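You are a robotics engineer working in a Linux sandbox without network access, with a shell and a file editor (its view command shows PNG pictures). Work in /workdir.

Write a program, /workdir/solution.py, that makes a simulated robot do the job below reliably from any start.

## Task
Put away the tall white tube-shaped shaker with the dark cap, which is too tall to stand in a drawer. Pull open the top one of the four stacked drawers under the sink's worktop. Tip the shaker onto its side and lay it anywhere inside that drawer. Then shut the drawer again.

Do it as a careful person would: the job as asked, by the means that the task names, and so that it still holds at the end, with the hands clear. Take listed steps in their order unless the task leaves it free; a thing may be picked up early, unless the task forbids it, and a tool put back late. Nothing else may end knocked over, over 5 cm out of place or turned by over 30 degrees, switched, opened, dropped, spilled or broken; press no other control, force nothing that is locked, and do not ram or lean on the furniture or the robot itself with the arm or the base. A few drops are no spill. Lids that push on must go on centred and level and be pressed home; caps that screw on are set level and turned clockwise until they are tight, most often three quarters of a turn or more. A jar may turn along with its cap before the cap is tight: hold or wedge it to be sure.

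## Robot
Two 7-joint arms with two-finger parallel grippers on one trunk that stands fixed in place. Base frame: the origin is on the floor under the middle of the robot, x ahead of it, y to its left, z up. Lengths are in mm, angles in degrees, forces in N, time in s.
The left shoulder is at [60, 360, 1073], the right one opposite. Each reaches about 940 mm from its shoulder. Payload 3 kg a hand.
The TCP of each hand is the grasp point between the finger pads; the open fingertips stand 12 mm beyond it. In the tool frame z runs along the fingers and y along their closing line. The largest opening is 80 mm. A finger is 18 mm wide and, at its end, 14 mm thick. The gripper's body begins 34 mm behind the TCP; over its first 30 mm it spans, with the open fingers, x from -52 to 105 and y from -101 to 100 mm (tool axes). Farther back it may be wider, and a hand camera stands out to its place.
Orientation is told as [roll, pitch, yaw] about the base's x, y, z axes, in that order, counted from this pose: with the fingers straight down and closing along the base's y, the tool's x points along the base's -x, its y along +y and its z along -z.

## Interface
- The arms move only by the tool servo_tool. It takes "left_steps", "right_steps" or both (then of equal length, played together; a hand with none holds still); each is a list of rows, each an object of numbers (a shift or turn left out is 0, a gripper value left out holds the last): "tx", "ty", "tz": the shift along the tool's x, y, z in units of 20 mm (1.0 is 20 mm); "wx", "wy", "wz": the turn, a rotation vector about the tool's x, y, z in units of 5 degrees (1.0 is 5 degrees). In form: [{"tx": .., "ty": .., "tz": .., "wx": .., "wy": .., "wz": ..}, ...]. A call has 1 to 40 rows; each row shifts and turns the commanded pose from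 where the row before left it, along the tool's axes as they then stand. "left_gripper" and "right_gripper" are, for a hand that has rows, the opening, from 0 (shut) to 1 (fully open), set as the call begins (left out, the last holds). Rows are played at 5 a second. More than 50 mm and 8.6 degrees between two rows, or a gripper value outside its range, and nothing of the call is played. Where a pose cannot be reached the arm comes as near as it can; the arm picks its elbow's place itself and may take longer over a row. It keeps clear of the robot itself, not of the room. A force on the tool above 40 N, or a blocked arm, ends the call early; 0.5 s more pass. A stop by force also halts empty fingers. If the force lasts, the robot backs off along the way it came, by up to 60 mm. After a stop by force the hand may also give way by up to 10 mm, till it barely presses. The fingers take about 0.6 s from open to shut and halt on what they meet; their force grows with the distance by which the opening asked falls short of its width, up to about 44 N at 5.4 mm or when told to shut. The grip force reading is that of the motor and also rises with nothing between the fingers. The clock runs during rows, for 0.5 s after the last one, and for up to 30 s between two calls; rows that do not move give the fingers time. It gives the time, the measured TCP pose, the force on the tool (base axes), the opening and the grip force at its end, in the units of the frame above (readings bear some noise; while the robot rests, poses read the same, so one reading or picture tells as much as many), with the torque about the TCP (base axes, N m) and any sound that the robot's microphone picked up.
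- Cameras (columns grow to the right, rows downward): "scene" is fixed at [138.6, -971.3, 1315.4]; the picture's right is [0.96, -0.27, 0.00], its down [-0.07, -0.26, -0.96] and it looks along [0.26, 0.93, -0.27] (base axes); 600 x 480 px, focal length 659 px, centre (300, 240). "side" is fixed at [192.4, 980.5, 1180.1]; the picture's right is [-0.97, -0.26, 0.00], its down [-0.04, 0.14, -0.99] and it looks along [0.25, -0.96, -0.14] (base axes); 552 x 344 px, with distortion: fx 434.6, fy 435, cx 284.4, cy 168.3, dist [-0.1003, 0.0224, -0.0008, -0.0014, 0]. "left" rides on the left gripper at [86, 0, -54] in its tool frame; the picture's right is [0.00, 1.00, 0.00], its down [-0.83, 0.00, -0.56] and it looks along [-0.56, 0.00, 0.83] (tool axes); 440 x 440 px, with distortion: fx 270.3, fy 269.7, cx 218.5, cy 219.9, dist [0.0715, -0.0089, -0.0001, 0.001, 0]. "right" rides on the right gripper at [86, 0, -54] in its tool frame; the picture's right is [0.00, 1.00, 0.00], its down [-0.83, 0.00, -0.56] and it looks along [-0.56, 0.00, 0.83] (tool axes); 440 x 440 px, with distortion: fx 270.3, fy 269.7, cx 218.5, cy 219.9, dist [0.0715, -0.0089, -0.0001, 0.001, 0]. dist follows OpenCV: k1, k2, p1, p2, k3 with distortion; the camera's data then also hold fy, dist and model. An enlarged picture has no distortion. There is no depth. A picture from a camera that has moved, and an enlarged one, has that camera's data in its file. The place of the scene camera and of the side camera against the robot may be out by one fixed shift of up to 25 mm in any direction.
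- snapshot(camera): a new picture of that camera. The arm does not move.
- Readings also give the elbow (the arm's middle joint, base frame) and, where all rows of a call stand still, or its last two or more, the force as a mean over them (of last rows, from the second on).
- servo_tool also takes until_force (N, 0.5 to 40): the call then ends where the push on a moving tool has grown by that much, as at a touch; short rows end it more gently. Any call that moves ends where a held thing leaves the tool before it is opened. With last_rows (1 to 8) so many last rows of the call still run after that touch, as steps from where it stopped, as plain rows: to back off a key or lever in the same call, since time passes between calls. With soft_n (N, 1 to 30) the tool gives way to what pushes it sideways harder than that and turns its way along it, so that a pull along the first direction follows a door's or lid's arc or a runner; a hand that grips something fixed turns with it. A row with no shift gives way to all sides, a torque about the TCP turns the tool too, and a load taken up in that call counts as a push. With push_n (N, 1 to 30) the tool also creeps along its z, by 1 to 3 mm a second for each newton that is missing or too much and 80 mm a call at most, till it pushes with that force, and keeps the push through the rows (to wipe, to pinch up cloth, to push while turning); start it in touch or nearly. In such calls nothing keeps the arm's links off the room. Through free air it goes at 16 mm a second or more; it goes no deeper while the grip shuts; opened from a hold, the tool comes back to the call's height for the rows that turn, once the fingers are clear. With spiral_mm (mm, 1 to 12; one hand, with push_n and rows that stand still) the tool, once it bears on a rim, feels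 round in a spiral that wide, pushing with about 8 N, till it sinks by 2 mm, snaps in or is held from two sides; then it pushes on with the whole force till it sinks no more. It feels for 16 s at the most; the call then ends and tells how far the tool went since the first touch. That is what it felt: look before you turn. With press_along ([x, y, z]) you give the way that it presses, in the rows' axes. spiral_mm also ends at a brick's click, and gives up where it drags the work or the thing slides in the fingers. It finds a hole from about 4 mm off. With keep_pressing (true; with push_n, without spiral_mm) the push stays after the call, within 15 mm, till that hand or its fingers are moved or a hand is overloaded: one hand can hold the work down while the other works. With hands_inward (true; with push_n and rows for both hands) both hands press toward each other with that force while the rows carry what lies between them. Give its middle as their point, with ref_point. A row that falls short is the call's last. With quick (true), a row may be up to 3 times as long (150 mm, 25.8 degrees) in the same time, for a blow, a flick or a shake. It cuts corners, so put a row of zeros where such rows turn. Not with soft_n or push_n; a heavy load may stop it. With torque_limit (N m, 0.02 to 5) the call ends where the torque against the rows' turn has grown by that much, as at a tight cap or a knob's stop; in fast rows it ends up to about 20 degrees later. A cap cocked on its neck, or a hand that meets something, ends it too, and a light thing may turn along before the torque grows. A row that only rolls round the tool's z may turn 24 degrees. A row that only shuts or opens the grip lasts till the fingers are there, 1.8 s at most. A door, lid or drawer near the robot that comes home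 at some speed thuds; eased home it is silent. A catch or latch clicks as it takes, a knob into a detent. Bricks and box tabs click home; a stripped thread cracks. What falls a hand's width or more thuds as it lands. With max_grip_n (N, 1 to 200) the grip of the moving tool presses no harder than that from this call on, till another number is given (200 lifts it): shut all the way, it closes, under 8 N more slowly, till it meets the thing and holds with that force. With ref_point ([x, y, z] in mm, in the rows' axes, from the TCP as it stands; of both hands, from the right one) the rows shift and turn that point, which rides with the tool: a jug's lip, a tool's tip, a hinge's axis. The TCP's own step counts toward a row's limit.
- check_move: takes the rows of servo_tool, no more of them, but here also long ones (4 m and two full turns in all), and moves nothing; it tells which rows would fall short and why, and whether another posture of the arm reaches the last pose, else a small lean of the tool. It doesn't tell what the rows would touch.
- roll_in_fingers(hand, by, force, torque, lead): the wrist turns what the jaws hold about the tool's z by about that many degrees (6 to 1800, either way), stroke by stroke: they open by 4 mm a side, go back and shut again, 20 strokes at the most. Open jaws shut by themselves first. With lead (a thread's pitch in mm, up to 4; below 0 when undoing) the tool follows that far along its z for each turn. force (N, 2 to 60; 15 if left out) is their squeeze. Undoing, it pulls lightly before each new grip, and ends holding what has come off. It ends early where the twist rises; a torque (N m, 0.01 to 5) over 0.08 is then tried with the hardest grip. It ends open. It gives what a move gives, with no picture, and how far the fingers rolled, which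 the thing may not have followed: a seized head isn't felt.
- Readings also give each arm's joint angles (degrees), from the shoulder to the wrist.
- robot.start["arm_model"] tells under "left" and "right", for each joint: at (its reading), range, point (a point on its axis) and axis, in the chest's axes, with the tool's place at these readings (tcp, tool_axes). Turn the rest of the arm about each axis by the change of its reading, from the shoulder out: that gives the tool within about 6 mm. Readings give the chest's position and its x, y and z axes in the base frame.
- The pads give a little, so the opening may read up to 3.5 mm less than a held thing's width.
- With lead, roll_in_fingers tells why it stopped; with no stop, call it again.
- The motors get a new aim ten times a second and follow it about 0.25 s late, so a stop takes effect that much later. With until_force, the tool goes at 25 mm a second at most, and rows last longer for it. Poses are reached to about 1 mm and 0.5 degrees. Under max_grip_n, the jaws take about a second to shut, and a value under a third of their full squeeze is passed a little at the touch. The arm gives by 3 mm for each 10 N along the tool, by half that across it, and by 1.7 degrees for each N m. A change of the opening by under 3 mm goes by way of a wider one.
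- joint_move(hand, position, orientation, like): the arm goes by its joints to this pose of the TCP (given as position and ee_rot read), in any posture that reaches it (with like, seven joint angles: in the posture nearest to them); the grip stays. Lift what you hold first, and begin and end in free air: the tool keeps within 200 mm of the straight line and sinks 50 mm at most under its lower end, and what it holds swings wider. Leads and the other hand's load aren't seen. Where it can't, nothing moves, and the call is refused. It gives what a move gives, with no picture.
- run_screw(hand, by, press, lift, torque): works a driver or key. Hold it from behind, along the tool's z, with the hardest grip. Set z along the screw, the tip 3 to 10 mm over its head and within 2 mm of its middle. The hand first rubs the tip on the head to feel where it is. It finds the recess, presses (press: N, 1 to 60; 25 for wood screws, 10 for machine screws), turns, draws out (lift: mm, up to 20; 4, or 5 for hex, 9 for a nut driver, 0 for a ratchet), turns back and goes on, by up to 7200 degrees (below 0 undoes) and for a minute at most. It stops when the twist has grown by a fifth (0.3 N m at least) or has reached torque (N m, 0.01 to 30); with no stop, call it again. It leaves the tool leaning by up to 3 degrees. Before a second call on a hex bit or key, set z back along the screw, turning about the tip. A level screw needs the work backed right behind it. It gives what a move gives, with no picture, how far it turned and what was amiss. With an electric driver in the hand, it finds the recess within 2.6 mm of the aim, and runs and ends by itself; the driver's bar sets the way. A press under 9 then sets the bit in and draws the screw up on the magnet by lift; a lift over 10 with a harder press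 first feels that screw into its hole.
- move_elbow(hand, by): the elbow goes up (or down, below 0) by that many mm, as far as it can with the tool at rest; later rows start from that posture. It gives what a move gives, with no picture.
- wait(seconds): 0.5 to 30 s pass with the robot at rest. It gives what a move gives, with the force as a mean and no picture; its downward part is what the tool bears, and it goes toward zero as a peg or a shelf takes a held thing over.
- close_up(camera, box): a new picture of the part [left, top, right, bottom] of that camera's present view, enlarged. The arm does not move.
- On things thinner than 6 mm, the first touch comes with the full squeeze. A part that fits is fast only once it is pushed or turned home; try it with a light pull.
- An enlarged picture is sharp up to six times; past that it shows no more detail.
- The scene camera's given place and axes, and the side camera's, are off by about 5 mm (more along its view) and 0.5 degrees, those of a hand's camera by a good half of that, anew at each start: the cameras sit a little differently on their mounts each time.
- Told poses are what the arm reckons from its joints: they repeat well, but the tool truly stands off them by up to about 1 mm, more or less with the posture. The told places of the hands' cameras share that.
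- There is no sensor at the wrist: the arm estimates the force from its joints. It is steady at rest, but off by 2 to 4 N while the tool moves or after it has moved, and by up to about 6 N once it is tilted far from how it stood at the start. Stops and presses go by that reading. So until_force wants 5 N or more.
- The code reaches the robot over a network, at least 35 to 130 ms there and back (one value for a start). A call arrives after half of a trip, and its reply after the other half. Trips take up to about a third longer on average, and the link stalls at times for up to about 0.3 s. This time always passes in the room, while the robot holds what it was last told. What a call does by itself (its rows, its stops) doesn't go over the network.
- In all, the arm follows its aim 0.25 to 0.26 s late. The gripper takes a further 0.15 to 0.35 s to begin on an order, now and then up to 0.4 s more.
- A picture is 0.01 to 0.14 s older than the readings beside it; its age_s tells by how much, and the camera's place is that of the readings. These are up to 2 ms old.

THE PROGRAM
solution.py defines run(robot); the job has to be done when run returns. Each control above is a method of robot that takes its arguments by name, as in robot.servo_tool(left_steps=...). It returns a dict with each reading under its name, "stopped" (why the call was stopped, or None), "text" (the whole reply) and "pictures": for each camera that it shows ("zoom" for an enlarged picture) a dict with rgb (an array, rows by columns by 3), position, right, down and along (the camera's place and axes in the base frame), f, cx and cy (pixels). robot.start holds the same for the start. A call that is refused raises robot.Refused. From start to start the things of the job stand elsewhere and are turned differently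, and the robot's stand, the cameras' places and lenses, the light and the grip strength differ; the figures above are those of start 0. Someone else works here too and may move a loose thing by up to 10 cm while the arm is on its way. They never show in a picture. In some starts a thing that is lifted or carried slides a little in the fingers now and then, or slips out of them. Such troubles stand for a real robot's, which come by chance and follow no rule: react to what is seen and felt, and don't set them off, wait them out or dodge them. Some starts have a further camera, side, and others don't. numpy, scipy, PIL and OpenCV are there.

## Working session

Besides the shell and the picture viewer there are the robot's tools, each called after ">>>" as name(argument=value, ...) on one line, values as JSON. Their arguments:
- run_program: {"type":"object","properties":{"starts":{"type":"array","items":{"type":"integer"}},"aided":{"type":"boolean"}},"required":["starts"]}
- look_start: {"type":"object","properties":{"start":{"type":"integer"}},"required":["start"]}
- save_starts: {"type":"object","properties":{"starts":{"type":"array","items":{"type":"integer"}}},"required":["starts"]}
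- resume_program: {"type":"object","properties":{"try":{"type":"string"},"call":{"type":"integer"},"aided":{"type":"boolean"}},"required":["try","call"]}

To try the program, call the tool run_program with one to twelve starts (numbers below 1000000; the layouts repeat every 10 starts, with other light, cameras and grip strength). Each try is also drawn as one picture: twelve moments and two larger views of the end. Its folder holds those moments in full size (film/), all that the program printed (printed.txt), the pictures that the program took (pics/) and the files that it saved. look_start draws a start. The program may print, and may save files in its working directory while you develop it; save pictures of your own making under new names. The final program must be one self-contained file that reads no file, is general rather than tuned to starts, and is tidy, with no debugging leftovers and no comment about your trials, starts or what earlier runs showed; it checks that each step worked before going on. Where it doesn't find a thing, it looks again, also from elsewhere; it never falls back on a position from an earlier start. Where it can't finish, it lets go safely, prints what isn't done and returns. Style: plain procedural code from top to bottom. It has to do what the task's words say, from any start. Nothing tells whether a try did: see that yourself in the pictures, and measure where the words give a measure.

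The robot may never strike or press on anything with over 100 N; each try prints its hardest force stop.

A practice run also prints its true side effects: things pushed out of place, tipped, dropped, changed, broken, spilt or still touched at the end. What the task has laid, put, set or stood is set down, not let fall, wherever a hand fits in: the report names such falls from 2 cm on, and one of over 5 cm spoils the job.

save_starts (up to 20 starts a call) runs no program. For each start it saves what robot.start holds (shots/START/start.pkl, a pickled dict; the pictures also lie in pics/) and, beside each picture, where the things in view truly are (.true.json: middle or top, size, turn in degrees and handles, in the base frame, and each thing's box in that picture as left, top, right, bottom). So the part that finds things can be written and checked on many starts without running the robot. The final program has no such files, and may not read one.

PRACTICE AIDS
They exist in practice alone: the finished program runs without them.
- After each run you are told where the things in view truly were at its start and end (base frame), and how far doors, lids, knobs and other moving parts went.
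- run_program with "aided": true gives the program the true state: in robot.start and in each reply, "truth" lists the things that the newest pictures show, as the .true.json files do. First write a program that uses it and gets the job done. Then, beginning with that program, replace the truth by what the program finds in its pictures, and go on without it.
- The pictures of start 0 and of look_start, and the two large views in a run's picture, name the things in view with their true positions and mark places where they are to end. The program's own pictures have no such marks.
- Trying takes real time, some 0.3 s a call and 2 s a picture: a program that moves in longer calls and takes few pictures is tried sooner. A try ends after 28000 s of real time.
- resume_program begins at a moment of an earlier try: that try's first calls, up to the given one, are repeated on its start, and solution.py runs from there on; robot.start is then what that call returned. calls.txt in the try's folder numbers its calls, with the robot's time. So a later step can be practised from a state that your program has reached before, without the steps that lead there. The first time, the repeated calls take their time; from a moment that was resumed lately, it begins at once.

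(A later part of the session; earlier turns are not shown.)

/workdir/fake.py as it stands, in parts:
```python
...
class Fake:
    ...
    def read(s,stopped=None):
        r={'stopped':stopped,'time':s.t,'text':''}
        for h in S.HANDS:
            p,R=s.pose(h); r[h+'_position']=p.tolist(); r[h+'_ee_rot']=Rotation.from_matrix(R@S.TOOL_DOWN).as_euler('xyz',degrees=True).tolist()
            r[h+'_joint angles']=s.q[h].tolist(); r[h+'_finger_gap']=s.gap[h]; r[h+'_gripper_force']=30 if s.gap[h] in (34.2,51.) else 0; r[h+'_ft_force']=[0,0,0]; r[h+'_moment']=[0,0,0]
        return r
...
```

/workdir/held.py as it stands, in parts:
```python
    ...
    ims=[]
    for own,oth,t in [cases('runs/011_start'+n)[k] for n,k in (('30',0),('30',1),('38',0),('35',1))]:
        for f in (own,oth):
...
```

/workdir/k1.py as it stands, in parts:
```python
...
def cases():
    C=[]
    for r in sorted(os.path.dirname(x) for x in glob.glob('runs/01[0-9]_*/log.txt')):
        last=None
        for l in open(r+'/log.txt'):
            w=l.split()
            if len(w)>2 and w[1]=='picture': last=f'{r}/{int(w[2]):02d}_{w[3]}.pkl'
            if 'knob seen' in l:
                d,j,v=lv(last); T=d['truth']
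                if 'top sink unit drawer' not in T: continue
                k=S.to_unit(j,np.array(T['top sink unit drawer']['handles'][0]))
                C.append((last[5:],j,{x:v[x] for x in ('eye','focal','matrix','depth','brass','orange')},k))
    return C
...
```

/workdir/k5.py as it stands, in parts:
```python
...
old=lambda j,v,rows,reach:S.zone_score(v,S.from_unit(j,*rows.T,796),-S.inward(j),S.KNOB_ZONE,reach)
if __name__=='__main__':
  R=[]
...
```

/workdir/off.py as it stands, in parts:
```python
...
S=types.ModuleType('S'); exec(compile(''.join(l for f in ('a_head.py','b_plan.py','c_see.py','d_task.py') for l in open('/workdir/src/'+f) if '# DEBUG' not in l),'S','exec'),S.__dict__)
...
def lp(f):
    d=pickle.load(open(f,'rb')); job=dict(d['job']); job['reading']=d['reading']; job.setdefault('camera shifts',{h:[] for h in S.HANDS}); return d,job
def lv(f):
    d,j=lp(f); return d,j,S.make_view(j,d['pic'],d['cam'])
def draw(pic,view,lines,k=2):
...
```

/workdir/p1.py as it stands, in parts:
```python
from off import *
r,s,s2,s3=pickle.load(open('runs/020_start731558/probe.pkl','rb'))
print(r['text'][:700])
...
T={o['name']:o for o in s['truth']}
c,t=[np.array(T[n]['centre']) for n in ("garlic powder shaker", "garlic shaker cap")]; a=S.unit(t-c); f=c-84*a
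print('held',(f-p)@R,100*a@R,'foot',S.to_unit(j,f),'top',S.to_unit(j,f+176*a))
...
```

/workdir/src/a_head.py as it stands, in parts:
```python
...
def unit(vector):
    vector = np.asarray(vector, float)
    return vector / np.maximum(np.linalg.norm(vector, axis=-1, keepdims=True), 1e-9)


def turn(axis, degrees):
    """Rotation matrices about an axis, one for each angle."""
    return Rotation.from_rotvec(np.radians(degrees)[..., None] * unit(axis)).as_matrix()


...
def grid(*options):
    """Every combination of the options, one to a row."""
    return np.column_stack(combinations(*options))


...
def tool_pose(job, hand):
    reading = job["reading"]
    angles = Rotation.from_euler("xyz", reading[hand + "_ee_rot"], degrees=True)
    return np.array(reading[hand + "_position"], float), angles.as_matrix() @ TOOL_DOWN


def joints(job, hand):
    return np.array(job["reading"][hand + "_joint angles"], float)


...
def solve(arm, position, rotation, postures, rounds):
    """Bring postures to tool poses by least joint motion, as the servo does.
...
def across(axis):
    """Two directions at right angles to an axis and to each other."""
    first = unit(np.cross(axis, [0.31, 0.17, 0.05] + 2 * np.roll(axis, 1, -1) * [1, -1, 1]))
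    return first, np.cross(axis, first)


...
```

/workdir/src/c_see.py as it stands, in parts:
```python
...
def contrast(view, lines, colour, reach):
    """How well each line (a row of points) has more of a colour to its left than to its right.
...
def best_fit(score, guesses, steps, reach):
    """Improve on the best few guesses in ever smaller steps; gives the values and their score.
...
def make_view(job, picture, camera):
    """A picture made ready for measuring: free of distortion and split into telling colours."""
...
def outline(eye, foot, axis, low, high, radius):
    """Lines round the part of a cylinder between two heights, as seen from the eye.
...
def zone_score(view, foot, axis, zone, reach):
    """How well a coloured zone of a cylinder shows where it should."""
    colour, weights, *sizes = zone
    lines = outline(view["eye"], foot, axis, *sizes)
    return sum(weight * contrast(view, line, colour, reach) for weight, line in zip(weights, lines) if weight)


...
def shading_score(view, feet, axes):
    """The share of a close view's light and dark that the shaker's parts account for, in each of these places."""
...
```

View /workdir/m.png

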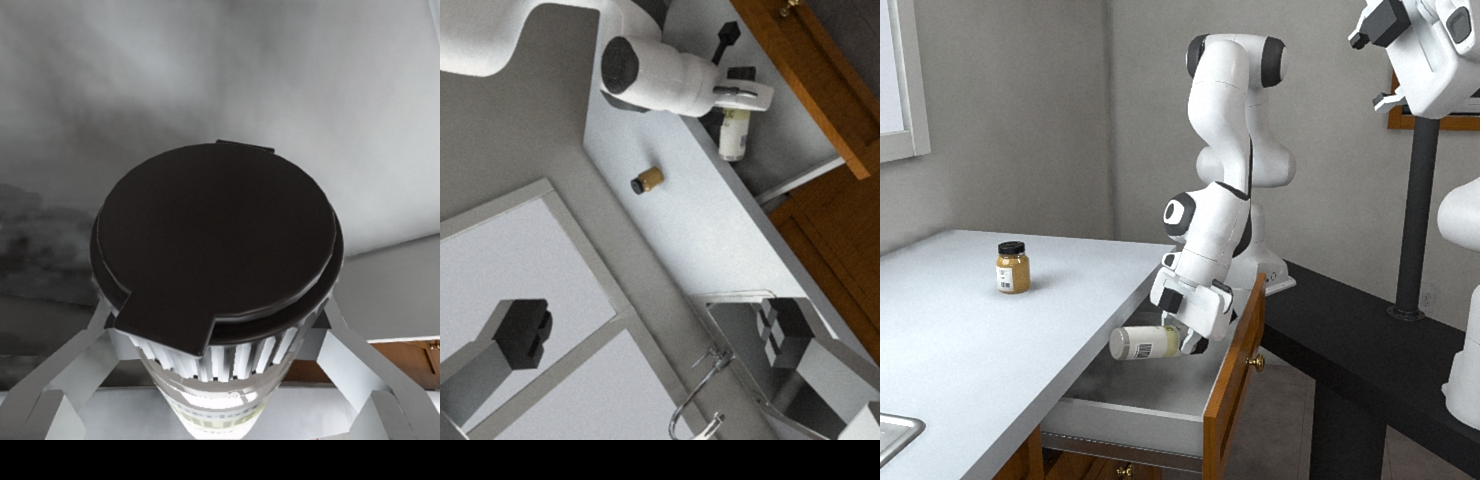

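```bash
cd /workdir && cat h5.py; cat > h6.py <<'EOF'
import glob,re,numpy as np
for f in sorted(glob.glob('/workdir/runs/0*/log.txt')):
    L=open(f).read().splitlines(); out=[]
    for l in L:
        if ' grasp ' in l: out.append('| '+' '.join(l.split()[2:6]))
        if 'true held' in l:
            v=[float(x) for x in re.findall(r'-?\d+\.?\d*',l.split('true held')[1])]
            ft,a=np.array(v[:3]),np.array(v[3:6])/100
            out.append('(%.0f %.0f %.0f e%.0f)'%(-ft@a,ft@np.cross(a,[0,1,0]),np.degrees(np.arctan2(-a[2],a[0])),v[6]))
    if out: print(f.split('/')[3],' '.join(out))
EOF
python3 h6.py
```

```text
from off import *
D=pickle.load(open('v/held.pkl','rb'))
import h1
E=[]
for d in D:
    for prior in ('start','near'):
        raw=copy.deepcopy(d['raw']); j=raw[0][2]; hand=raw[0][1]
        views={c:S.make_view(jj,p,c) for p,c,jj in raw}
        S.look=lambda job,c: views[c]
        S.is_gripping=lambda *a: True
        j['hand']=hand; t=d['truth']; tp=h1.par(t)
        f,a=h1.places(np.array([[85,2,0. if prior=='start' else tp[2]]])) ; j['held']=(f[0],a[0])
        t0=time.time(); S.find_held_shaker(j); e=h1.par(j['held'])-tp; E.append(e)
        if S.displacement(j['held'],t)>7: print(d['name'],prior,tp,e,'%.1f'%S.displacement(j['held'],t),'%.1fs'%(time.time()-t0))
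E=np.array(E); print(len(E),E.mean(0),E.std(0),abs(E).max(0))
007_start10 | left 280.0 1.0 0.0
007_start11 | left 280.0 1.0 0.0
007_start12 | left 310.0 1.0 0.0
007_start13 | left 300.0 1.0 0.0
007_start14 | left 290.0 1.0 0.0
007_start15 | left 330.0 1.0 0.0
007_start16 | left 200.0 1.0 0.0
007_start17 | left 280.0 1.0 0.0
007_start18 | right 210.0 1.0 6.0
007_start19 | left 290.0 1.0 0.0
010_start20 | left 210.0 1.0 0.0 (90 3 1 e3) (90 3 0 e4)
010_start28 | left 200.0 1.0 0.0 (90 4 0 e3) (91 3 0 e3)
011_start30 | left 280.0 1.0 0.0 (90 3 0 e28) (90 4 0 e31) (90 9 0 e33)
011_start31 | left 280.0 1.0 0.0 (122 1 0 e6) (122 1 -0 e4)
011_start32 | left 320.0 1.0 0.0 (90 3 -0 e2) (89 4 0 e10)
011_start33 | left 300.0 1.0 0.0 (90 5 -0 e4) (91 7 3 e2) (91 8 1 e3)
011_start34 | left 280.0 1.0 0.0 (90 4 -0 e7) (92 3 -0 e3) (92 3 -0 e2)
011_start35 | left 330.0 1.0 0.0 (116 3 1 e9) (117 2 1 e18) (117 3 1 e15)
011_start36 | left 210.0 1.0 0.0 (90 2 -0 e3) (89 3 0 e4)
011_start37 | left 280.0 1.0 0.0 (111 3 -0 e6) (119 7 7 e3) (120 7 14 e3) (120 6 13 e2)
011_start38 | right 250.0 1.0 12.0 (120 4 12 e48) (120 4 12 e48) (120 4 12 e70) (119 4 12 e72) (119 4 12 e72) (119 4 13 e71)
011_start39 | left 290.0 1.0 0.0 (115 4 -0 e6) (114 4 2 e3) (114 4 8 e6) (117 6 16 e8)
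012_start40 | left 280.0 0.0 88.0 (88 2 -0 e5) (88 3 -0 e4)
012_start41 | left 280.0 0.0 88.0 (88 3 0 e3) (88 3 -0 e2)
012_start42 | left 320.0 0.0 88.0 (88 3 0 e2) (88 4 0 e5)
012_start43 | left 300.0 0.0 88.0 (88 2 0 e3) (88 2 0 e4)
012_start44 | left 280.0 0.0 88.0 (88 3 0 e4) (87 2 -0 e5)
012_start45 | left 340.0 0.0 88.0 (89 2 -0 e6) (88 2 -0 e3) (87 2 -1 e3)
012_start46 | left 210.0 0.0 88.0 (87 4 0 e3) (88 3 0 e4)
012_start47 | left 280.0 0.0 88.0 (88 2 -0 e2) (86 2 0 e5)
012_start48 | left 200.0 0.0 88.0 (88 4 0 e3) (87 3 0 e6)
012_start49 | left 280.0 0.0 88.0 (88 2 0 e2) (89 2 0 e6)
012_start57 | left 280.0 0.0 88.0 (89 3 -0 e4) (88 2 -0 e4)
012_start58 | left 200.0 0.0 88.0 (116 4 0 e5) (138 6 10 e5) (138 6 9 e26) (137 5 10 e28)
014_start66 | left 200.0 0.0 88.0 (87 3 -0 e3) | right 280.0 30.0 118.0 (112 3 30 e70) (112 4 29 e38) (113 3 30 e40)
014_start67 | left 280.0 0.0 88.0 (88 2 0 e4) | left 60.0 0.0 78.0 (75 3 0 e5) (75 3 -0 e4)
014_start68 | right 210.0 6.0 118.0 (118 4 6 e6) | right 300.0 0.0 88.0 (87 3 -0 e4) (86 3 -0 e6)
014_start69 | left 290.0 0.0 88.0 (87 2 0 e2) (87 2 0 e3) | left 60.0 0.0 88.0 (88 3 -1 e4) (88 3 -0 e4)
014_start70 | left 290.0 0.0 88.0 (88 2 0 e2) (86 4 1 e17) (86 5 0 e7) (87 5 1 e8) | left 50.0 0.0 88.0 (86 2 0 e5) (86 1 0 e5)
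014_start71 | left 280.0 0.0 88.0 (87 1 -0 e3) (88 0 0 e5)
014_start72 | left 320.0 0.0 88.0 | left 320.0 0.0 88.0 (88 4 -0 e4) (88 4 0 e7)
014_start73 | left 290.0 0.0 88.0 | left 300.0 0.0 88.0 (89 3 0 e6) (88 2 -0 e6)
014_start74 | left 290.0 0.0 88.0 (112 1 0 e6) (112 3 1 e6)
014_start75 | left 330.0 0.0 88.0 (88 3 0 e3) (82 3 -0 e5)
014_start76 | left 200.0 0.0 88.0 (87 1 0 e1) | right 50.0 0.0 88.0 | right 50.0 0.0 88.0 | right 50.0 0.0 88.0 | right 50.0 0.0 88.0 (88 4 -0 e4) (88 3 -0 e3)
015_start80 | left 280.0 0.0 88.0 (88 3 -0 e3) (89 3 0 e7)
015_start81 | left 280.0 0.0 88.0 (87 2 0 e2) (85 3 0 e4)
015_start82 | left 320.0 0.0 88.0 (105 2 0 e4) (105 1 0 e5)
015_start83 | left 290.0 0.0 88.0 (88 4 0 e3) (89 3 0 e3)
015_start84 | left 290.0 0.0 88.0 (104 2 0 e5) (103 2 -1 e3)
015_start85 | left 330.0 0.0 88.0 (88 3 -0 e5) (95 3 -0 e7) (94 3 0 e8)
015_start86 | left 200.0 0.0 88.0 (88 0 -0 e3) (91 1 -1 e14) (92 -1 0 e14)
015_start87 | left 290.0 0.0 88.0 (88 4 0 e3) (89 3 -1 e6)
015_start88 | right 330.0 12.0 118.0 (117 3 12 e2) (117 5 15 e5)
015_start89 | left 220.0 0.0 88.0 (88 2 -1 e2) (88 2 -1 e3)
017_start103 | left 300.0 0.0 88.0 (88 5 0 e7) (90 7 1 e5)
018_start113 | left 290.0 0.0 88.0 (88 3 -0 e2) (89 2 -0 e7)
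018_start114 | left 290.0 0.0 88.0 (88 2 -0 e3) (88 3 -0 e3)
018_start117 | left 280.0 0.0 88.0 (88 2 0 e3) (88 1 0 e3)
018_start118 | right 330.0 12.0 118.0 (118 4 12 e6) (118 4 15 e6)
018_start123 | left 290.0 0.0 88.0 (88 2 0 e2) (88 3 0 e6)
018_start127 | left 290.0 0.0 88.0 (118 5 -0 e8) (120 4 0 e8)
018_start133 | left 300.0 0.0 88.0 (88 1 0 e3) (86 2 0 e3)
018_start138 | right 210.0 6.0 118.0 (118 5 6 e7) (120 3 5 e5)
018_start143 | left 290.0 0.0 88.0 (88 3 0 e6) (88 2 0 e4)
018_start173 | left 300.0 0.0 88.0 (88 3 0 e4) (88 3 0 e4)
```

```bash
cd /workdir && cat > h7.py <<'EOF'
from off import *
def par(h):
    f,a=h; return np.array([-f@a,f@np.cross(a,[0,1,0]),np.degrees(np.arctan2(-a[2],a[0]))])
def cases(pat='runs/0[12]*/log.txt'):
    for lg in sorted(glob.glob(pat)):
        r=os.path.dirname(lg); pics=[]
        if r<'runs/011': continue
        for l in open(lg):
            w=l.split()
            if len(w)>2 and w[1]=='picture': pics.append(f'{r}/{int(w[2]):02d}_{w[3]}.pkl')
            if 'true held' in l: yield pics[-2:]
def truth(d,j):
    T=d['truth']; c,t=[np.array(T[n]['centre']) for n in ("garlic powder shaker", "garlic shaker cap")]; a=S.unit(t-c); return c-84*a,a
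if __name__=='__main__':
    ims=[]
    for a,b in cases():
        d,j=lp(b)
        if d['cam']==j['hand']: continue
        f,ax=truth(d,j); p,R=S.tool_pose(j,j['hand']); tp=par(((f-p)@R,ax@R))
        if ax[2]>0.7: continue
        d,j,v=lv(b)
        L=S.outline(v['eye'],(f+80*ax)[None],-ax[None],0,80,27)
        c=[S.contrast(v,L[i],'dark',1.5)[0] for i in (1,3,4)]
        q=(f+60*ax-v['eye'])@v['matrix'].T; px=q[:2]/q[2]
        print(b[5:],tp,'px',px.round(),'dist %.0f'%q[2],np.round(100*np.array(c)))
        if tp[0]>105 and any(c):
            im=draw(d['pic'],v,L,2); im=cv2.copyMakeBorder(im,130,130,130,130,0); x,y=np.clip((2*px).astype(int),0,879)
            ims.append(cv2.putText(im[y:y+260,x:x+260].copy(),b[5:22],(3,14),0,.5,(0,255,255)))
    ims+= [ims[0]*0]*(-len(ims)%5)
    cv2.imwrite('m.png',np.vstack([np.hstack(ims[i:i+5]) for i in range(0,len(ims),5)]))
EOF
python3 h7.py
```

```text
011_start30/24_right.pkl [90.1  4.3  0.2] px [329. 226.] dist 488 [ 10. -62. -35.]
011_start30/26_right.pkl [89.7  9.   0.3] px [329. 225.] dist 489 [-16. -86. -31.]
011_start31/22_right.pkl [121.5   0.9  -0.2] px [191.  84.] dist 406 [-26. -35.  16.]
011_start32/20_right.pkl [89.2  3.8  0.3] px [201. 170.] dist 912 [11.  0. 61.]
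011_start33/22_right.pkl [91.3  6.9  2.5] px [192. -42.] dist 288 [0. 0. 0.]
011_start33/24_right.pkl [91.  8.  1.] px [194. -46.] dist 283 [0. 0. 0.]
011_start34/24_right.pkl [92.5  3.5 -0.2] px [143. -21.] dist 279 [0. 0. 0.]
011_start34/26_right.pkl [92.5  2.8 -0.3] px [147. -26.] dist 278 [0. 0. 0.]
011_start35/20_right.pkl [116.6   2.1   0.6] px [207. 165.] dist 911 [ 5. 10. 66.]
011_start35/22_right.pkl [117.    2.7   0.9] px [209. 168.] dist 909 [23.  5. 70.]
011_start36/20_right.pkl [89.1  3.1  0.4] px [291. 177.] dist 616 [0. 0. 0.]
011_start37/22_right.pkl [118.7   6.7   7.1] px [199.  37.] dist 357 [-11. -92. -40.]
011_start37/24_right.pkl [120.    6.8  13.8] px [198.  38.] dist 357 [ -1. -90. -40.]
011_start37/26_right.pkl [119.6   6.   13.3] px [200.  40.] dist 353 [-11. -91. -33.]
011_start39/24_right.pkl [113.8   4.3   2.2] px [212.  60.] dist 415 [ 17. -31.  33.]
011_start39/26_right.pkl [113.8   4.5   8.3] px [209.  56.] dist 411 [ 23. -21.  29.]
011_start39/28_right.pkl [117.3   5.7  16.2] px [208.  51.] dist 411 [  6. -13.  27.]
012_start40/22_right.pkl [88.4  2.9 -0.1] px [254.  72.] dist 460 [  2. -55. -41.]
012_start41/20_right.pkl [87.7  2.7 -0.4] px [137.  37.] dist 330 [ 1. -1.  0.]
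012_start42/20_right.pkl [87.6  4.   0.2] px [213. 163.] dist 912 [14.  7. 64.]
012_start43/22_right.pkl [87.7  2.   0.4] px [194. -40.] dist 292 [0. 0. 0.]
012_start44/22_right.pkl [87.4  2.1 -0.1] px [149. -21.] dist 284 [0. 0. 0.]
012_start45/20_right.pkl [87.7  1.9 -0.2] px [215. 165.] dist 918 [22.  0. 68.]
012_start45/22_right.pkl [87.3  1.9 -0.7] px [215. 164.] dist 917 [17. 19. 60.]
012_start46/20_right.pkl [87.9  3.   0.1] px [280. 139.] dist 594 [0. 0. 0.]
012_start47/22_right.pkl [86.4  1.8  0. ] px [230.   3.] dist 334 [0. 2. 0.]
012_start48/20_right.pkl [87.4  3.1  0.3] px [335.  67.] dist 458 [ 28. -30. -30.]
012_start49/20_right.pkl [89.   2.2  0.1] px [216.  90.] dist 457 [-5.  1. -4.]
012_start57/22_right.pkl [87.7  2.2 -0.1] px [228.  -1.] dist 331 [ 0. -1.  0.]
012_start58/20_right.pkl [137.8   5.5   9.6] px [329.  99.] dist 535 [ -4. -55. -47.]
012_start58/22_right.pkl [137.9   5.5   9.5] px [344.  99.] dist 520 [ 20. -72.  -3.]
012_start58/24_right.pkl [137.5   5.1   9.8] px [340.  81.] dist 468 [ 78. -90.  -1.]
014_start66/30_left.pkl [112.1   2.7  29.9] px [226. 172.] dist 752 [15. 64. 60.]
014_start66/32_left.pkl [111.9   4.   29.5] px [148.  89.] dist 608 [-79. -27.  28.]
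014_start66/34_left.pkl [112.7   3.2  29.8] px [155.  93.] dist 630 [-83.  -9.  31.]
014_start67/32_right.pkl [75.3  3.2  0.1] px [248. 146.] dist 531 [41. 54. 55.]
014_start67/34_right.pkl [75.1  2.6 -0.3] px [235.  -1.] dist 331 [0. 0. 0.]
014_start68/44_left.pkl [87.1  2.9 -0.1] px [251. 180.] dist 701 [-3. 41. 60.]
014_start68/46_left.pkl [86.2  3.  -0.2] px [237.  99.] dist 463 [-65. -41. -72.]
014_start69/22_right.pkl [86.7  1.6  0. ] px [223.  67.] dist 428 [ -8. -37.  40.]
014_start69/32_right.pkl [87.9  2.6 -0.7] px [189.  23.] dist 489 [17. 11.  0.]
014_start69/34_right.pkl [88.1  3.2 -0.1] px [221.  67.] dist 427 [ 12. -29.  37.]
014_start70/24_right.pkl [86.4  4.4  0.7] px [254.  78.] dist 471 [ -2. -56. -26.]
014_start70/26_right.pkl [86.5  4.7  0.4] px [254.  74.] dist 470 [  5. -49. -37.]
014_start70/28_right.pkl [86.5  4.7  0.8] px [253.  77.] dist 472 [ -1. -57. -28.]
014_start70/38_right.pkl [86.1  1.6  0.4] px [218.  36.] dist 531 [ 17. -27. -27.]
014_start70/40_right.pkl [85.9  1.4  0.1] px [253.  83.] dist 477 [ -8. -26.  -5.]
014_start71/24_right.pkl [88.   0.5  0.4] px [138.  40.] dist 336 [-0. -7.  2.]
014_start72/25_right.pkl [87.7  3.8  0.1] px [201. 168.] dist 905 [11.  0. 73.]
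014_start73/27_right.pkl [88.3  2.4 -0.4] px [125.   3.] dist 318 [0. 8. 0.]
014_start74/27_right.pkl [111.7   3.4   0.9] px [127. -42.] dist 266 [0. 0. 0.]
014_start75/22_right.pkl [82.   3.4 -0. ] px [216. 164.] dist 920 [32.  0. 78.]
014_start76/42_left.pkl [87.8  3.7 -0.1] px [162.  62.] dist 716 [  4.   2. -11.]
014_start76/44_left.pkl [88.   3.  -0.4] px [141. 104.] dist 665 [-14. -17.  -3.]
015_start80/24_right.pkl [88.8  2.5  0.2] px [253.  75.] dist 466 [ -0. -59. -31.]
015_start81/22_right.pkl [85.3  2.7  0.4] px [179.  49.] dist 364 [ 2. -6. 11.]
015_start82/22_right.pkl [105.4   1.1   0.2] px [212. 166.] dist 919 [13.  4. 70.]
015_start83/23_right.pkl [88.6  3.4  0.2] px [229. -19.] dist 315 [0. 0. 0.]
015_start84/24_right.pkl [103.3   1.7  -0.7] px [222. -17.] dist 312 [0. 0. 0.]
015_start85/22_right.pkl [95.2  3.1 -0.3] px [213. 166.] dist 925 [-11.   2.  60.]
015_start85/24_right.pkl [94.3  3.   0.1] px [213. 165.] dist 924 [-5.  4. 62.]
015_start86/22_right.pkl [91.1  0.8 -0.9] px [276. 143.] dist 608 [0. 0. 0.]
015_start86/24_right.pkl [91.5 -1.3  0.1] px [276. 146.] dist 603 [0. 0. 0.]
015_start87/24_right.pkl [89.2  3.4 -0.6] px [229.   3.] dist 334 [0. 1. 0.]
015_start88/22_left.pkl [116.7   5.2  14.9] px [291. 193.] dist 525 [ -2. -29.  25.]
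015_start89/22_right.pkl [87.8  2.3 -0.5] px [228.  95.] dist 478 [0. 0. 0.]
017_start103/24_right.pkl [89.8  7.   1.1] px [229. -22.] dist 318 [0. 0. 0.]
018_start113/24_right.pkl [88.6  2.1 -0.2] px [196. -45.] dist 287 [0. 0. 0.]
018_start114/27_right.pkl [88.1  2.8 -0.3] px [145. -27.] dist 282 [0. 0. 0.]
018_start117/27_right.pkl [87.7  0.9  0.3] px [227.  -1.] dist 329 [0. 5. 0.]
018_start118/22_left.pkl [117.9   3.6  14.7] px [294. 198.] dist 521 [ -3. -31.  34.]
018_start123/25_right.pkl [88.2  3.5  0.4] px [262.  -6.] dist 337 [ 0. 14.  0.]
018_start127/25_right.pkl [119.9   4.3   0.2] px [203.  39.] dist 354 [  2. -95. -39.]
018_start133/25_right.pkl [86.2  1.7  0.3] px [151. -73.] dist 257 [0. 0. 0.]
018_start138/25_left.pkl [119.9   2.8   5.4] px [262. 131.] dist 502 [  0. -16.  27.]
018_start143/23_right.pkl [88.   2.2  0.1] px [264. -12.] dist 335 [0. 0. 0.]
018_start173/24_right.pkl [88.2  2.7  0.1] px [262. -10.] dist 337 [0. 0. 0.]
```

View /workdir/m.png

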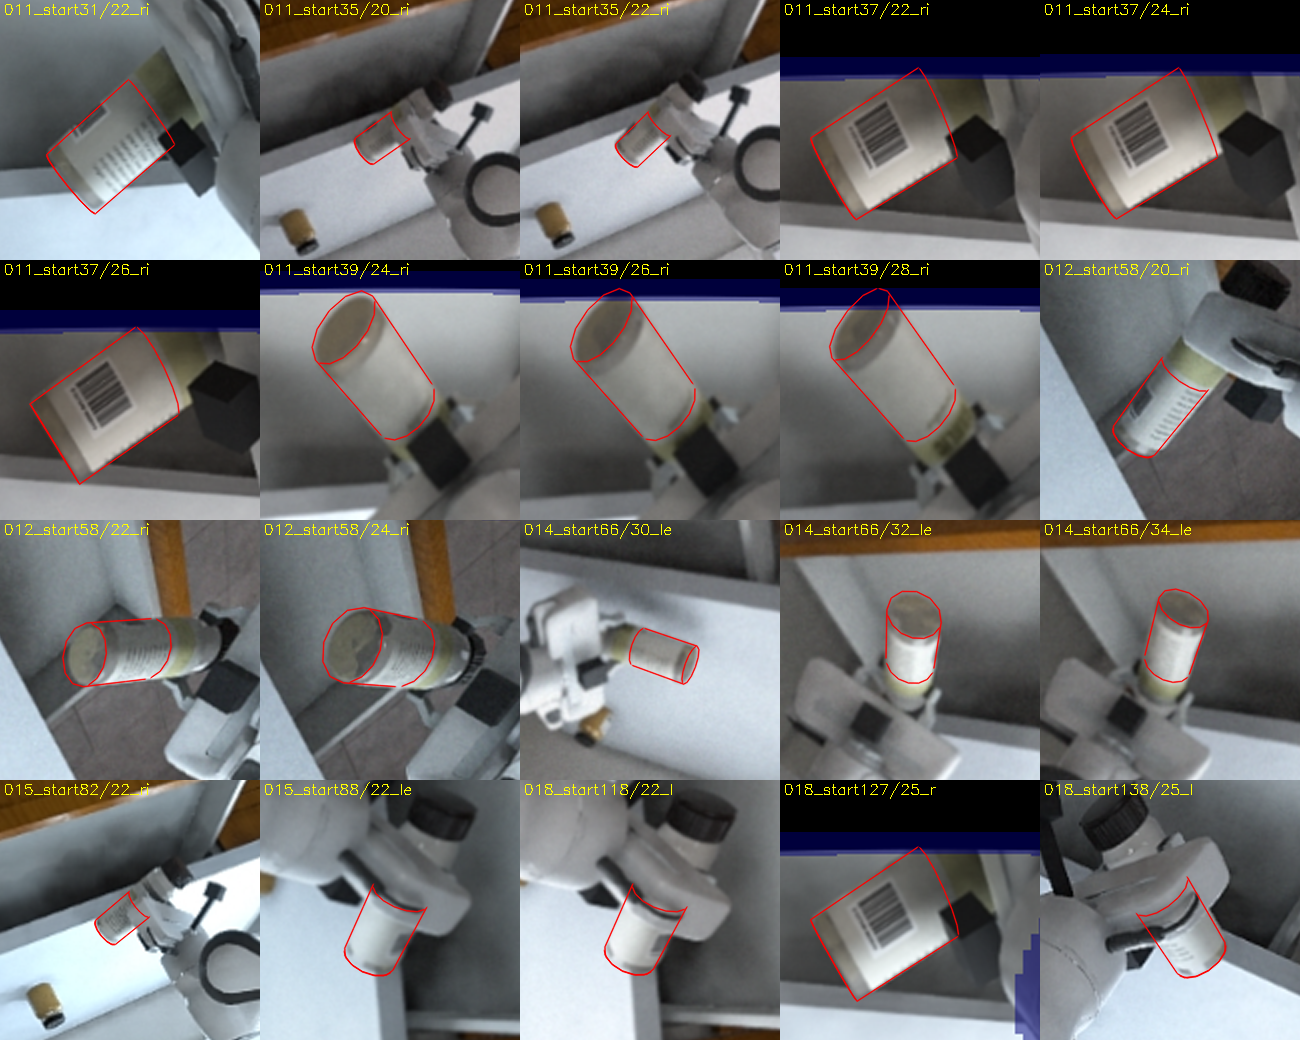

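```bash
cd /workdir && cat > h8.py <<'EOF'
from h7 import *
# own-camera data set: (name, picture, job, true parameters, estimate before)
D=[]
for a,b in cases():
    d,j=lp(a)
    if d['cam']!=j['hand']: d,j=lp(b)
    d2,j2=lp(b); f,ax=truth(d2,j2); p,R=S.tool_pose(j,j['hand']); tp=par(((f-p)@R,ax@R))
    if '011_start38' in a or '011_start30' in a: continue
    D.append(dict(name=a[5:-4],pics=[(d['pic'],d['cam']),(d2['pic'],d2['cam'])],job=j,true=tp))
r,s,s2,s3=pickle.load(open('runs/020_start731558/probe.pkl','rb'))
j=copy.deepcopy(lp('runs/015_start88/21_right.pkl')[1]); j['reading']={k:v for k,v in r.items() if k not in('pictures','text')}; j['camera shifts']={h:[] for h in S.HANDS}
import json
from PIL import Image
from scipy.spatial.transform import Rotation
def load(f,cam,gap):
    pic=json.load(open(f+'.json')); pic['rgb']=np.array(Image.open(f+'.png').convert('RGB')); ref=s['pictures']['right']
    A0=np.array([ref[k] for k in ('right','down','along')]).T; p0,R0=S.tool_pose(dict(reading=r),'right')
    A=np.array([pic[k] for k in ('right','down','along')]).T; R=A@A0.T@R0
    p=np.array(pic['position'])-R@R0.T@(np.array(ref['position'])-p0)
    rr=dict(j['reading']); rr['right_position']=p; rr['right_ee_rot']=Rotation.from_matrix(R@S.TOOL_DOWN).as_euler('xyz',degrees=True); rr['right_finger_gap']=gap
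    return pic,dict(j,reading=rr)
for n in ('006','011','048','051','054'):
    fs=glob.glob(f'runs/019_start731558/pics/{n}_right.png')
    if fs: pic,jj=load(fs[0][:-4],'right',80); S.make_view(jj,pic,'right')
print(j['camera shifts'])
for n in ('060','070','077','084','105','124','150'):
    pic,jj=load(f'runs/019_start731558/pics/{n}_right','right',51)
    D.append(dict(name='731558/'+n,pics=[(pic,'right')],job=jj,true=np.array([118.,3,12 if n=='060' else 13])))
D.append(dict(name='731558/probe',pics=[(s['pictures']['right'],'right'),(s2['pictures']['left'],'left')],job=j,true=np.array([118.6,3.4,13.2])))
for d in D:
    for p,c in d['pics']: p.pop('truth',None)
pickle.dump(D,open('v/held2.pkl','wb')); print(len(D))
EOF
python3 h8.py; cat > h9.py <<'EOF'
from off import *
D=pickle.load(open('v/held2.pkl','rb'))
def places(rows):
    axes=S.turn([0,1,0],rows[:,2])@np.array([1.,0,0])
    return rows[:,1:2]*np.cross(axes,[0,1,0])-rows[:,:1]*axes,axes
def world(j,rows):
    p,R=S.tool_pose(j,j['hand']); f,a=places(np.atleast_2d(rows)); return p+f@R.T,a@R.T
if __name__=='__main__':
  ims=[]
  for d in D:
    if d['name'] in('731558/060_','731558/060','731558/084','731558/probe') or any(x in d['name'] for x in('011_start35/19','011_start35/21','012_start58/21','012_start58/23','014_start66/31','015_start88/21','011_start37/25','015_start86/23','014_start70/23')):
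        j=d['job']; pic,cam=d['pics'][0]; v=S.make_view(j,pic,cam); f,a=world(j,d['true'])
        L=[]
        for z,r in ((149,26.5),(172,26.5),(176,24.5),(122,27),(109,27)):
            t=np.radians(np.arange(0,361,6)); u,w=S.across(a[0]); L.append(f[0]+z*a[0]+r*(np.cos(t)[:,None]*u+np.sin(t)[:,None]*w))
        ims.append(cv2.putText(draw(pic,v,L,1),d['name']+str(d['true']),(3,14),0,.5,(0,255,255)))
  ims+= [ims[0]*0]*(-len(ims)%3)
  cv2.imwrite('m.png',np.vstack([np.hstack(ims[i:i+3]) for i in range(0,len(ims),3)]))
EOF
python3 h9.py
```

```text
{'left': [], 'right': [array([-2.1,  0.1, -3.3]), array([-1.9,  0.1, -3.4]), array([-1.9,  0.1, -3.3])]}
135
```

View /workdir/m.png

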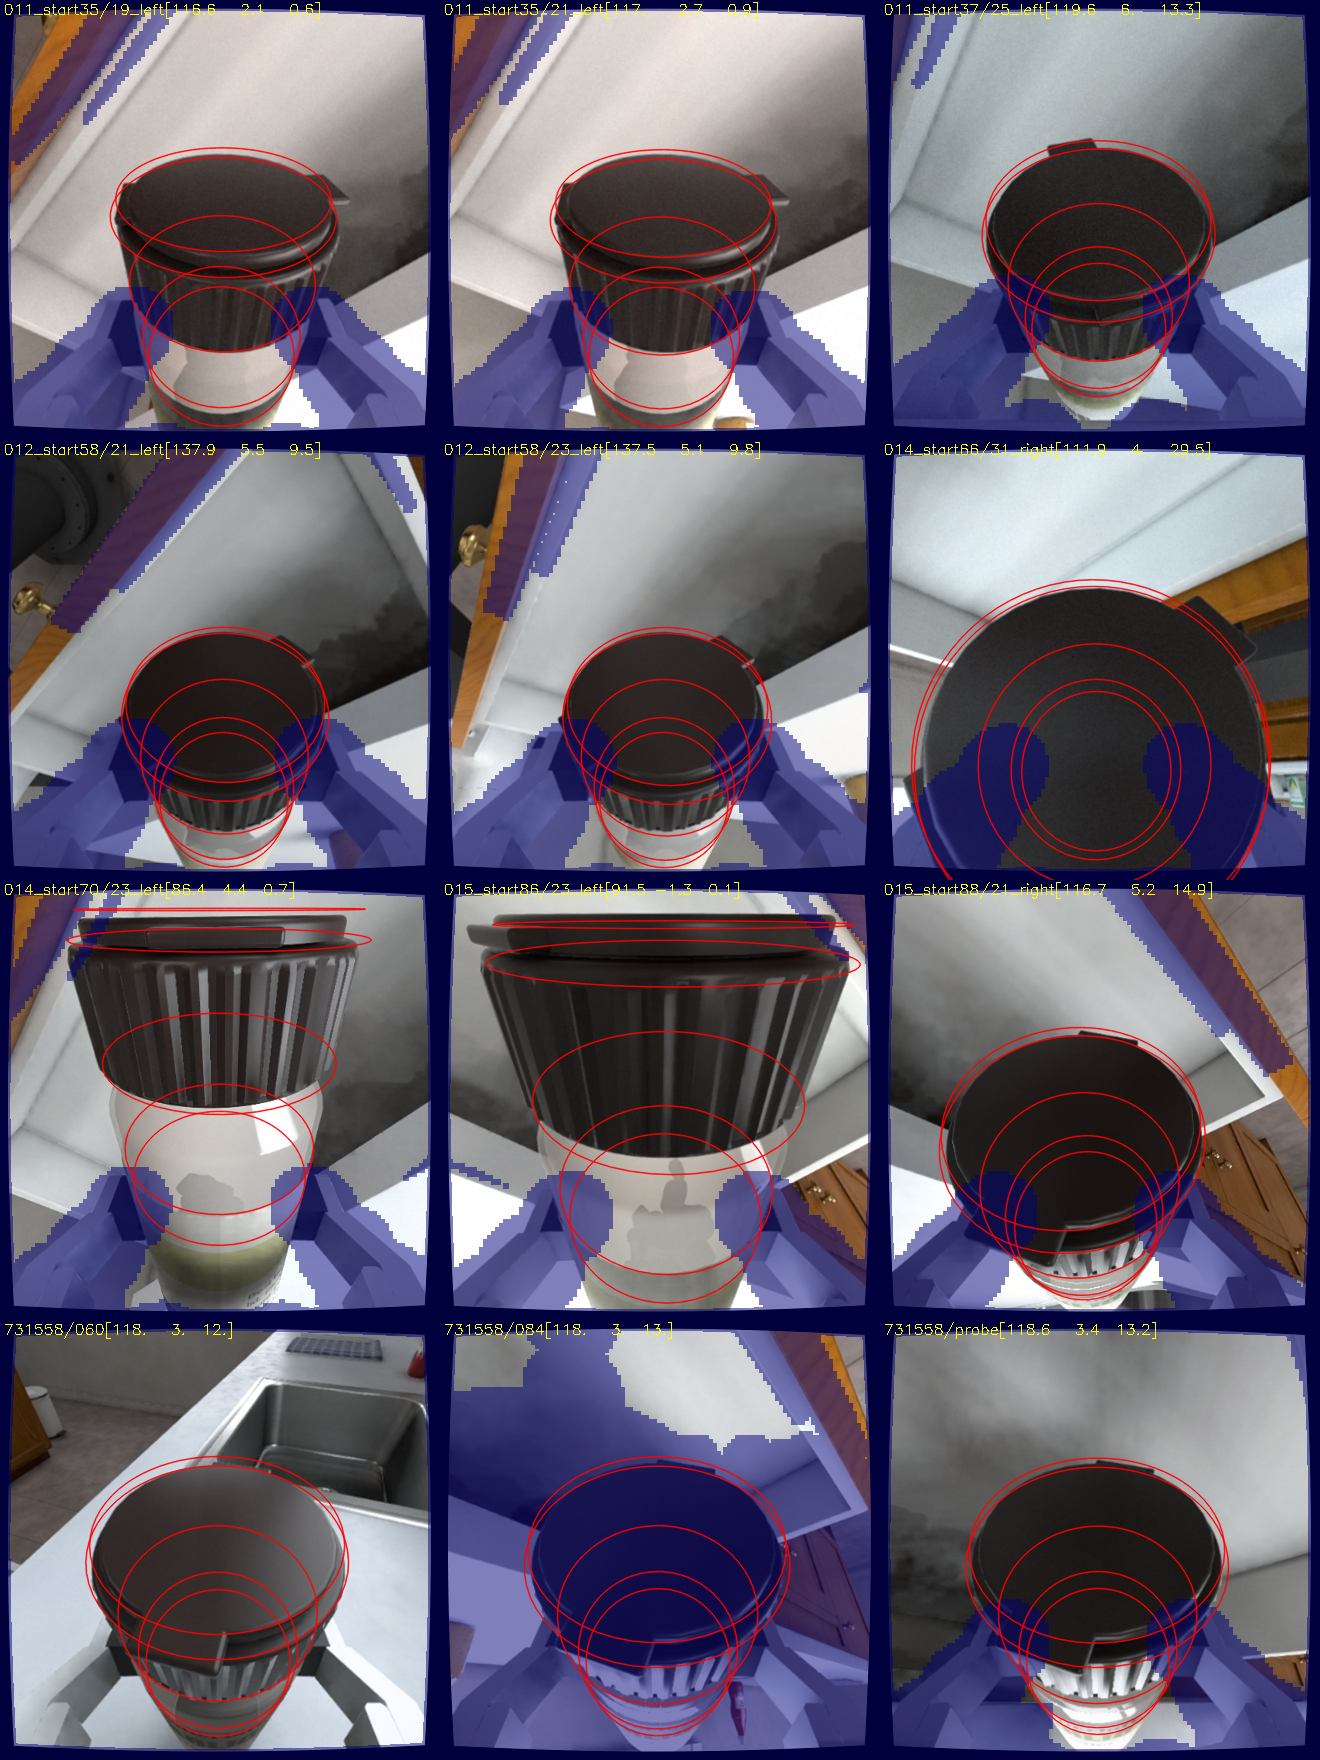

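```bash
cd /workdir && cat > h10.py <<'EOF'
from h9 import *
for d in D:
    if d['name'].startswith('731558') and 'probe' not in d['name']:
        j=d['job']; p,R=S.tool_pose(j,'right'); q,m=S.solve(j['arms']['right'],p[None],R[None],S.joints(j,'right')[None],30); j['reading']['right_joint angles']=q[0]
pickle.dump(D,open('v/held2.pkl','wb'))
for d in D:
    if any(x in d['name'] for x in('731558/084','731558/probe','011_start35/21','012_start58/23','015_start86/23')):
        j=d['job']; pic,cam=d['pics'][0]; v=S.make_view(j,pic,cam); print(d['name'],d['true'])
        for t in d['true'][2]+np.arange(-15,21,3):
            def comp(rows,reach):
                f,a=world(j,np.column_stack([rows,np.full(len(rows),t)]))
                L=S.outline(v['eye'],f,a,149,172,26.5)
                return np.array([S.zone_score(v,f,a,S.SHAKER_ZONES[0],reach),*[S.contrast(v,L[i],'dark',reach) for i in (0,1,3,4)],S.shading_score(v,f,a)])
            W=np.array([.3,.7*.3,.7*.25,.7*.25,.7*.2,1.5])
            val,m=S.best_fit(lambda r,re:W@comp(r,re),S.grid(d['true'][0]+np.arange(-16,17,4),range(-9,25,3)),(3,3),3)
            print('  tilt %3.0f'%t,val,'%.2f'%m,'yellow,low,side,side,top,shade',(100*comp(val[None],1)[:,0]).round())
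EOF
python3 h10.py
```

```text
011_start35/21_left [117.    2.7   0.9]
  tilt -14 [121.6  -5. ] 1.26 yellow,low,side,side,top,shade [ 0. 57. 67. 99. 19. 55.]
  tilt -11 [117.8  -6.8] 1.21 yellow,low,side,side,top,shade [ 1. 68.  3. 77. 38. 58.]
  tilt  -8 [118.   -3.7] 1.27 yellow,low,side,side,top,shade [-2. 93. -2. 99. 25. 58.]
  tilt  -5 [117.3  -0.9] 1.37 yellow,low,side,side,top,shade [ 12.  95.  21. 100.  33.  59.]
  tilt  -2 [116.1  -0.1] 1.39 yellow,low,side,side,top,shade [17. 96. 40. 83. 55. 56.]
  tilt   1 [121.6   5.1] 1.32 yellow,low,side,side,top,shade [ -5.  86.  44. 100.  17.  59.]
  tilt   4 [118.    5.7] 1.39 yellow,low,side,side,top,shade [ -4.  83.  85. 100.  39.  57.]
  tilt   7 [117.5   7.8] 1.38 yellow,low,side,side,top,shade [-2. 81. 89. 97. 71. 53.]
  tilt  10 [119.2  10. ] 1.30 yellow,low,side,side,top,shade [-2. 99. 22. 97. 62. 53.]
  tilt  13 [120.1  12. ] 1.25 yellow,low,side,side,top,shade [ 0. 99. 12. 97. 50. 52.]
  tilt  16 [121.4  14.1] 1.21 yellow,low,side,side,top,shade [ 0. 73. 27. 93. 50. 52.]
  tilt  19 [121.6  15.6] 1.27 yellow,low,side,side,top,shade [-0. 94. 11. 99. 81. 51.]
012_start58/23_left [137.5   5.1   9.8]
  tilt  -5 [141.5   2.9] 0.92 yellow,low,side,side,top,shade [ 1. 99. 34. 26.  4. 40.]
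  tilt  -2 [138.6   2.7] 0.97 yellow,low,side,side,top,shade [ 1. 99. 34. 39. 17. 40.]
  tilt   1 [143.1   5.3] 0.94 yellow,low,side,side,top,shade [-1. 96. 64. 14.  9. 40.]
  tilt   4 [135.1   3.5] 0.97 yellow,low,side,side,top,shade [  1.  98. -15.  60.  80.  38.]
  tilt   7 [144.7   7.1] 0.94 yellow,low,side,side,top,shade [11. 98. -2. 56. -3. 41.]
  tilt  10 [137.3   6. ] 0.87 yellow,low,side,side,top,shade [ -7.  98. -65.  60.  78.  39.]
  tilt  13 [146.3   8.2] 0.86 yellow,low,side,side,top,shade [ -3.  94. -23.  69. -12.  40.]
  tilt  16 [142.5   7.8] 1.07 yellow,low,side,side,top,shade [ 2. 97. 72. 52. 17. 41.]
  tilt  19 [138.8   8.3] 1.17 yellow,low,side,side,top,shade [ 0. 98. 99. 84. 35. 39.]
  tilt  22 [138.7   9.1] 1.20 yellow,low,side,side,top,shade [  2.  97. 100.  98.  49.  39.]
  tilt  25 [144.6   9.7] 1.20 yellow,low,side,side,top,shade [ 1. 98. 99. 97. 18. 41.]
  tilt  28 [140.7   9.9] 0.92 yellow,low,side,side,top,shade [-3. 98.  2. 42. 48. 39.]
015_start86/23_left [91.5 -1.3  0.1]
  tilt -15 [100.9 -10.4] 1.13 yellow,low,side,side,top,shade [ -1. 100.  17.  49.  11.  53.]
  tilt -12 [ 93.2 -15.6] 1.44 yellow,low,side,side,top,shade [-0. 65. 44. 38. 68. 71.]
  tilt  -9 [ 91.4 -12.1] 1.52 yellow,low,side,side,top,shade [ 0. 82. 50. 63. 71. 70.]
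  tilt  -6 [89.6 -7.8] 1.46 yellow,low,side,side,top,shade [-2. 52. 94. 30. 77. 69.]
  tilt  -3 [91.5 -3.5] 1.51 yellow,low,side,side,top,shade [ 19.  99.  96. -16.  47.  70.]
  tilt   0 [90.1 -0. ] 1.40 yellow,low,side,side,top,shade [  8.  97.  98. -51.  28.  70.]
  tilt   3 [90.1  3.9] 1.44 yellow,low,side,side,top,shade [ -4.  99.  99. -14.  37.  70.]
  tilt   6 [91.8  8.9] 1.45 yellow,low,side,side,top,shade [ 0. 81. 93.  7. 39. 70.]
  tilt   9 [96.8 16.3] 1.35 yellow,low,side,side,top,shade [ 0. 88. 78. 21. 33. 63.]
  tilt  12 [96.3 18.8] 1.40 yellow,low,side,side,top,shade [-1. 88. 57. 42. 19. 68.]
  tilt  15 [95.3 21.4] 1.26 yellow,low,side,side,top,shade [-2. 88. 38. 27. 49. 60.]
  tilt  18 [97.2 25.1] 1.25 yellow,low,side,side,top,shade [ 1. 69. 67. 18. 42. 60.]
731558/084 [118.   3.  13.]
  tilt  -2 [107.7  -6.9] 1.32 yellow,low,side,side,top,shade [ 2. 81. 67. 98.  8. 56.]
  tilt   1 [113.7  -3.9] 1.28 yellow,low,side,side,top,shade [ 1. 30. 97. 80. 39. 57.]
  tilt   4 [116.6  -1.1] 1.32 yellow,low,side,side,top,shade [ 2. 33. 96. 81. 68. 56.]
  tilt   7 [115.7   1. ] 1.30 yellow,low,side,side,top,shade [-5. 14. 98. 84. 86. 56.]
  tilt  10 [116.4   3.4] 1.36 yellow,low,side,side,top,shade [16.  6. 94. 94. 93. 56.]
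  tilt  13 [114.4   5.6] 1.18 yellow,low,side,side,top,shade [-27.  32.  96.  99.  45.  53.]
  tilt  16 [119.6   8.8] 1.39 yellow,low,side,side,top,shade [ 1. 90. 98. 38. 59. 59.]
  tilt  19 [120.3  10.6] 1.40 yellow,low,side,side,top,shade [ 4. 75. 95. 46. 55. 60.]
  tilt  22 [127.4  13.3] 1.35 yellow,low,side,side,top,shade [ 2. 38. 99. 44. 34. 65.]
  tilt  25 [123.9  15.6] 1.35 yellow,low,side,side,top,shade [-4. 65. 94. 59. 21. 62.]
  tilt  28 [126.7  17.3] 1.25 yellow,low,side,side,top,shade [  0.  32.  38. 100. -13.  64.]
  tilt  31 [126.9  20.9] 1.29 yellow,low,side,side,top,shade [ -6.  88. 100.  21.  21.  59.]
731558/probe [118.6   3.4  13.2]
  tilt  -2 [124. -11.] 1.14 yellow,low,side,side,top,shade [ 0. 54. 70.  9. 35. 56.]
  tilt   1 [116.   -3.2] 1.19 yellow,low,side,side,top,shade [-0. 34. 98. 64. 50. 51.]
  tilt   4 [114.7  -1.1] 1.19 yellow,low,side,side,top,shade [ 0. 58. 99. 69. 38. 48.]
  tilt   7 [123.7   6.8] 1.25 yellow,low,side,side,top,shade [14. 78. 40. 38.  7. 60.]
  tilt  10 [116.4   3.9] 1.26 yellow,low,side,side,top,shade [30. 31. 97. 37. 82. 50.]
  tilt  13 [118.6   7.1] 1.16 yellow,low,side,side,top,shade [-9. 66. 93. -0. 65. 53.]
  tilt  16 [119.8   9.3] 1.29 yellow,low,side,side,top,shade [-1. 87. 98. 27. 64. 53.]
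  tilt  19 [120.6  11. ] 1.30 yellow,low,side,side,top,shade [-3. 70. 92. 43. 61. 56.]
  tilt  22 [127.7  13.7] 1.32 yellow,low,side,side,top,shade [ 3. 34. 99. 38. 32. 64.]
  tilt  25 [127.2  15. ] 1.24 yellow,low,side,side,top,shade [ -1.  57.  17. 100. -23.  63.]
  tilt  28 [125.4  17.8] 1.32 yellow,low,side,side,top,shade [  3.  42.  89. 100.  16.  58.]
  tilt  31 [125.9  19.5] 1.25 yellow,low,side,side,top,shade [  5.  38.  47. 100.  37.  57.]
```

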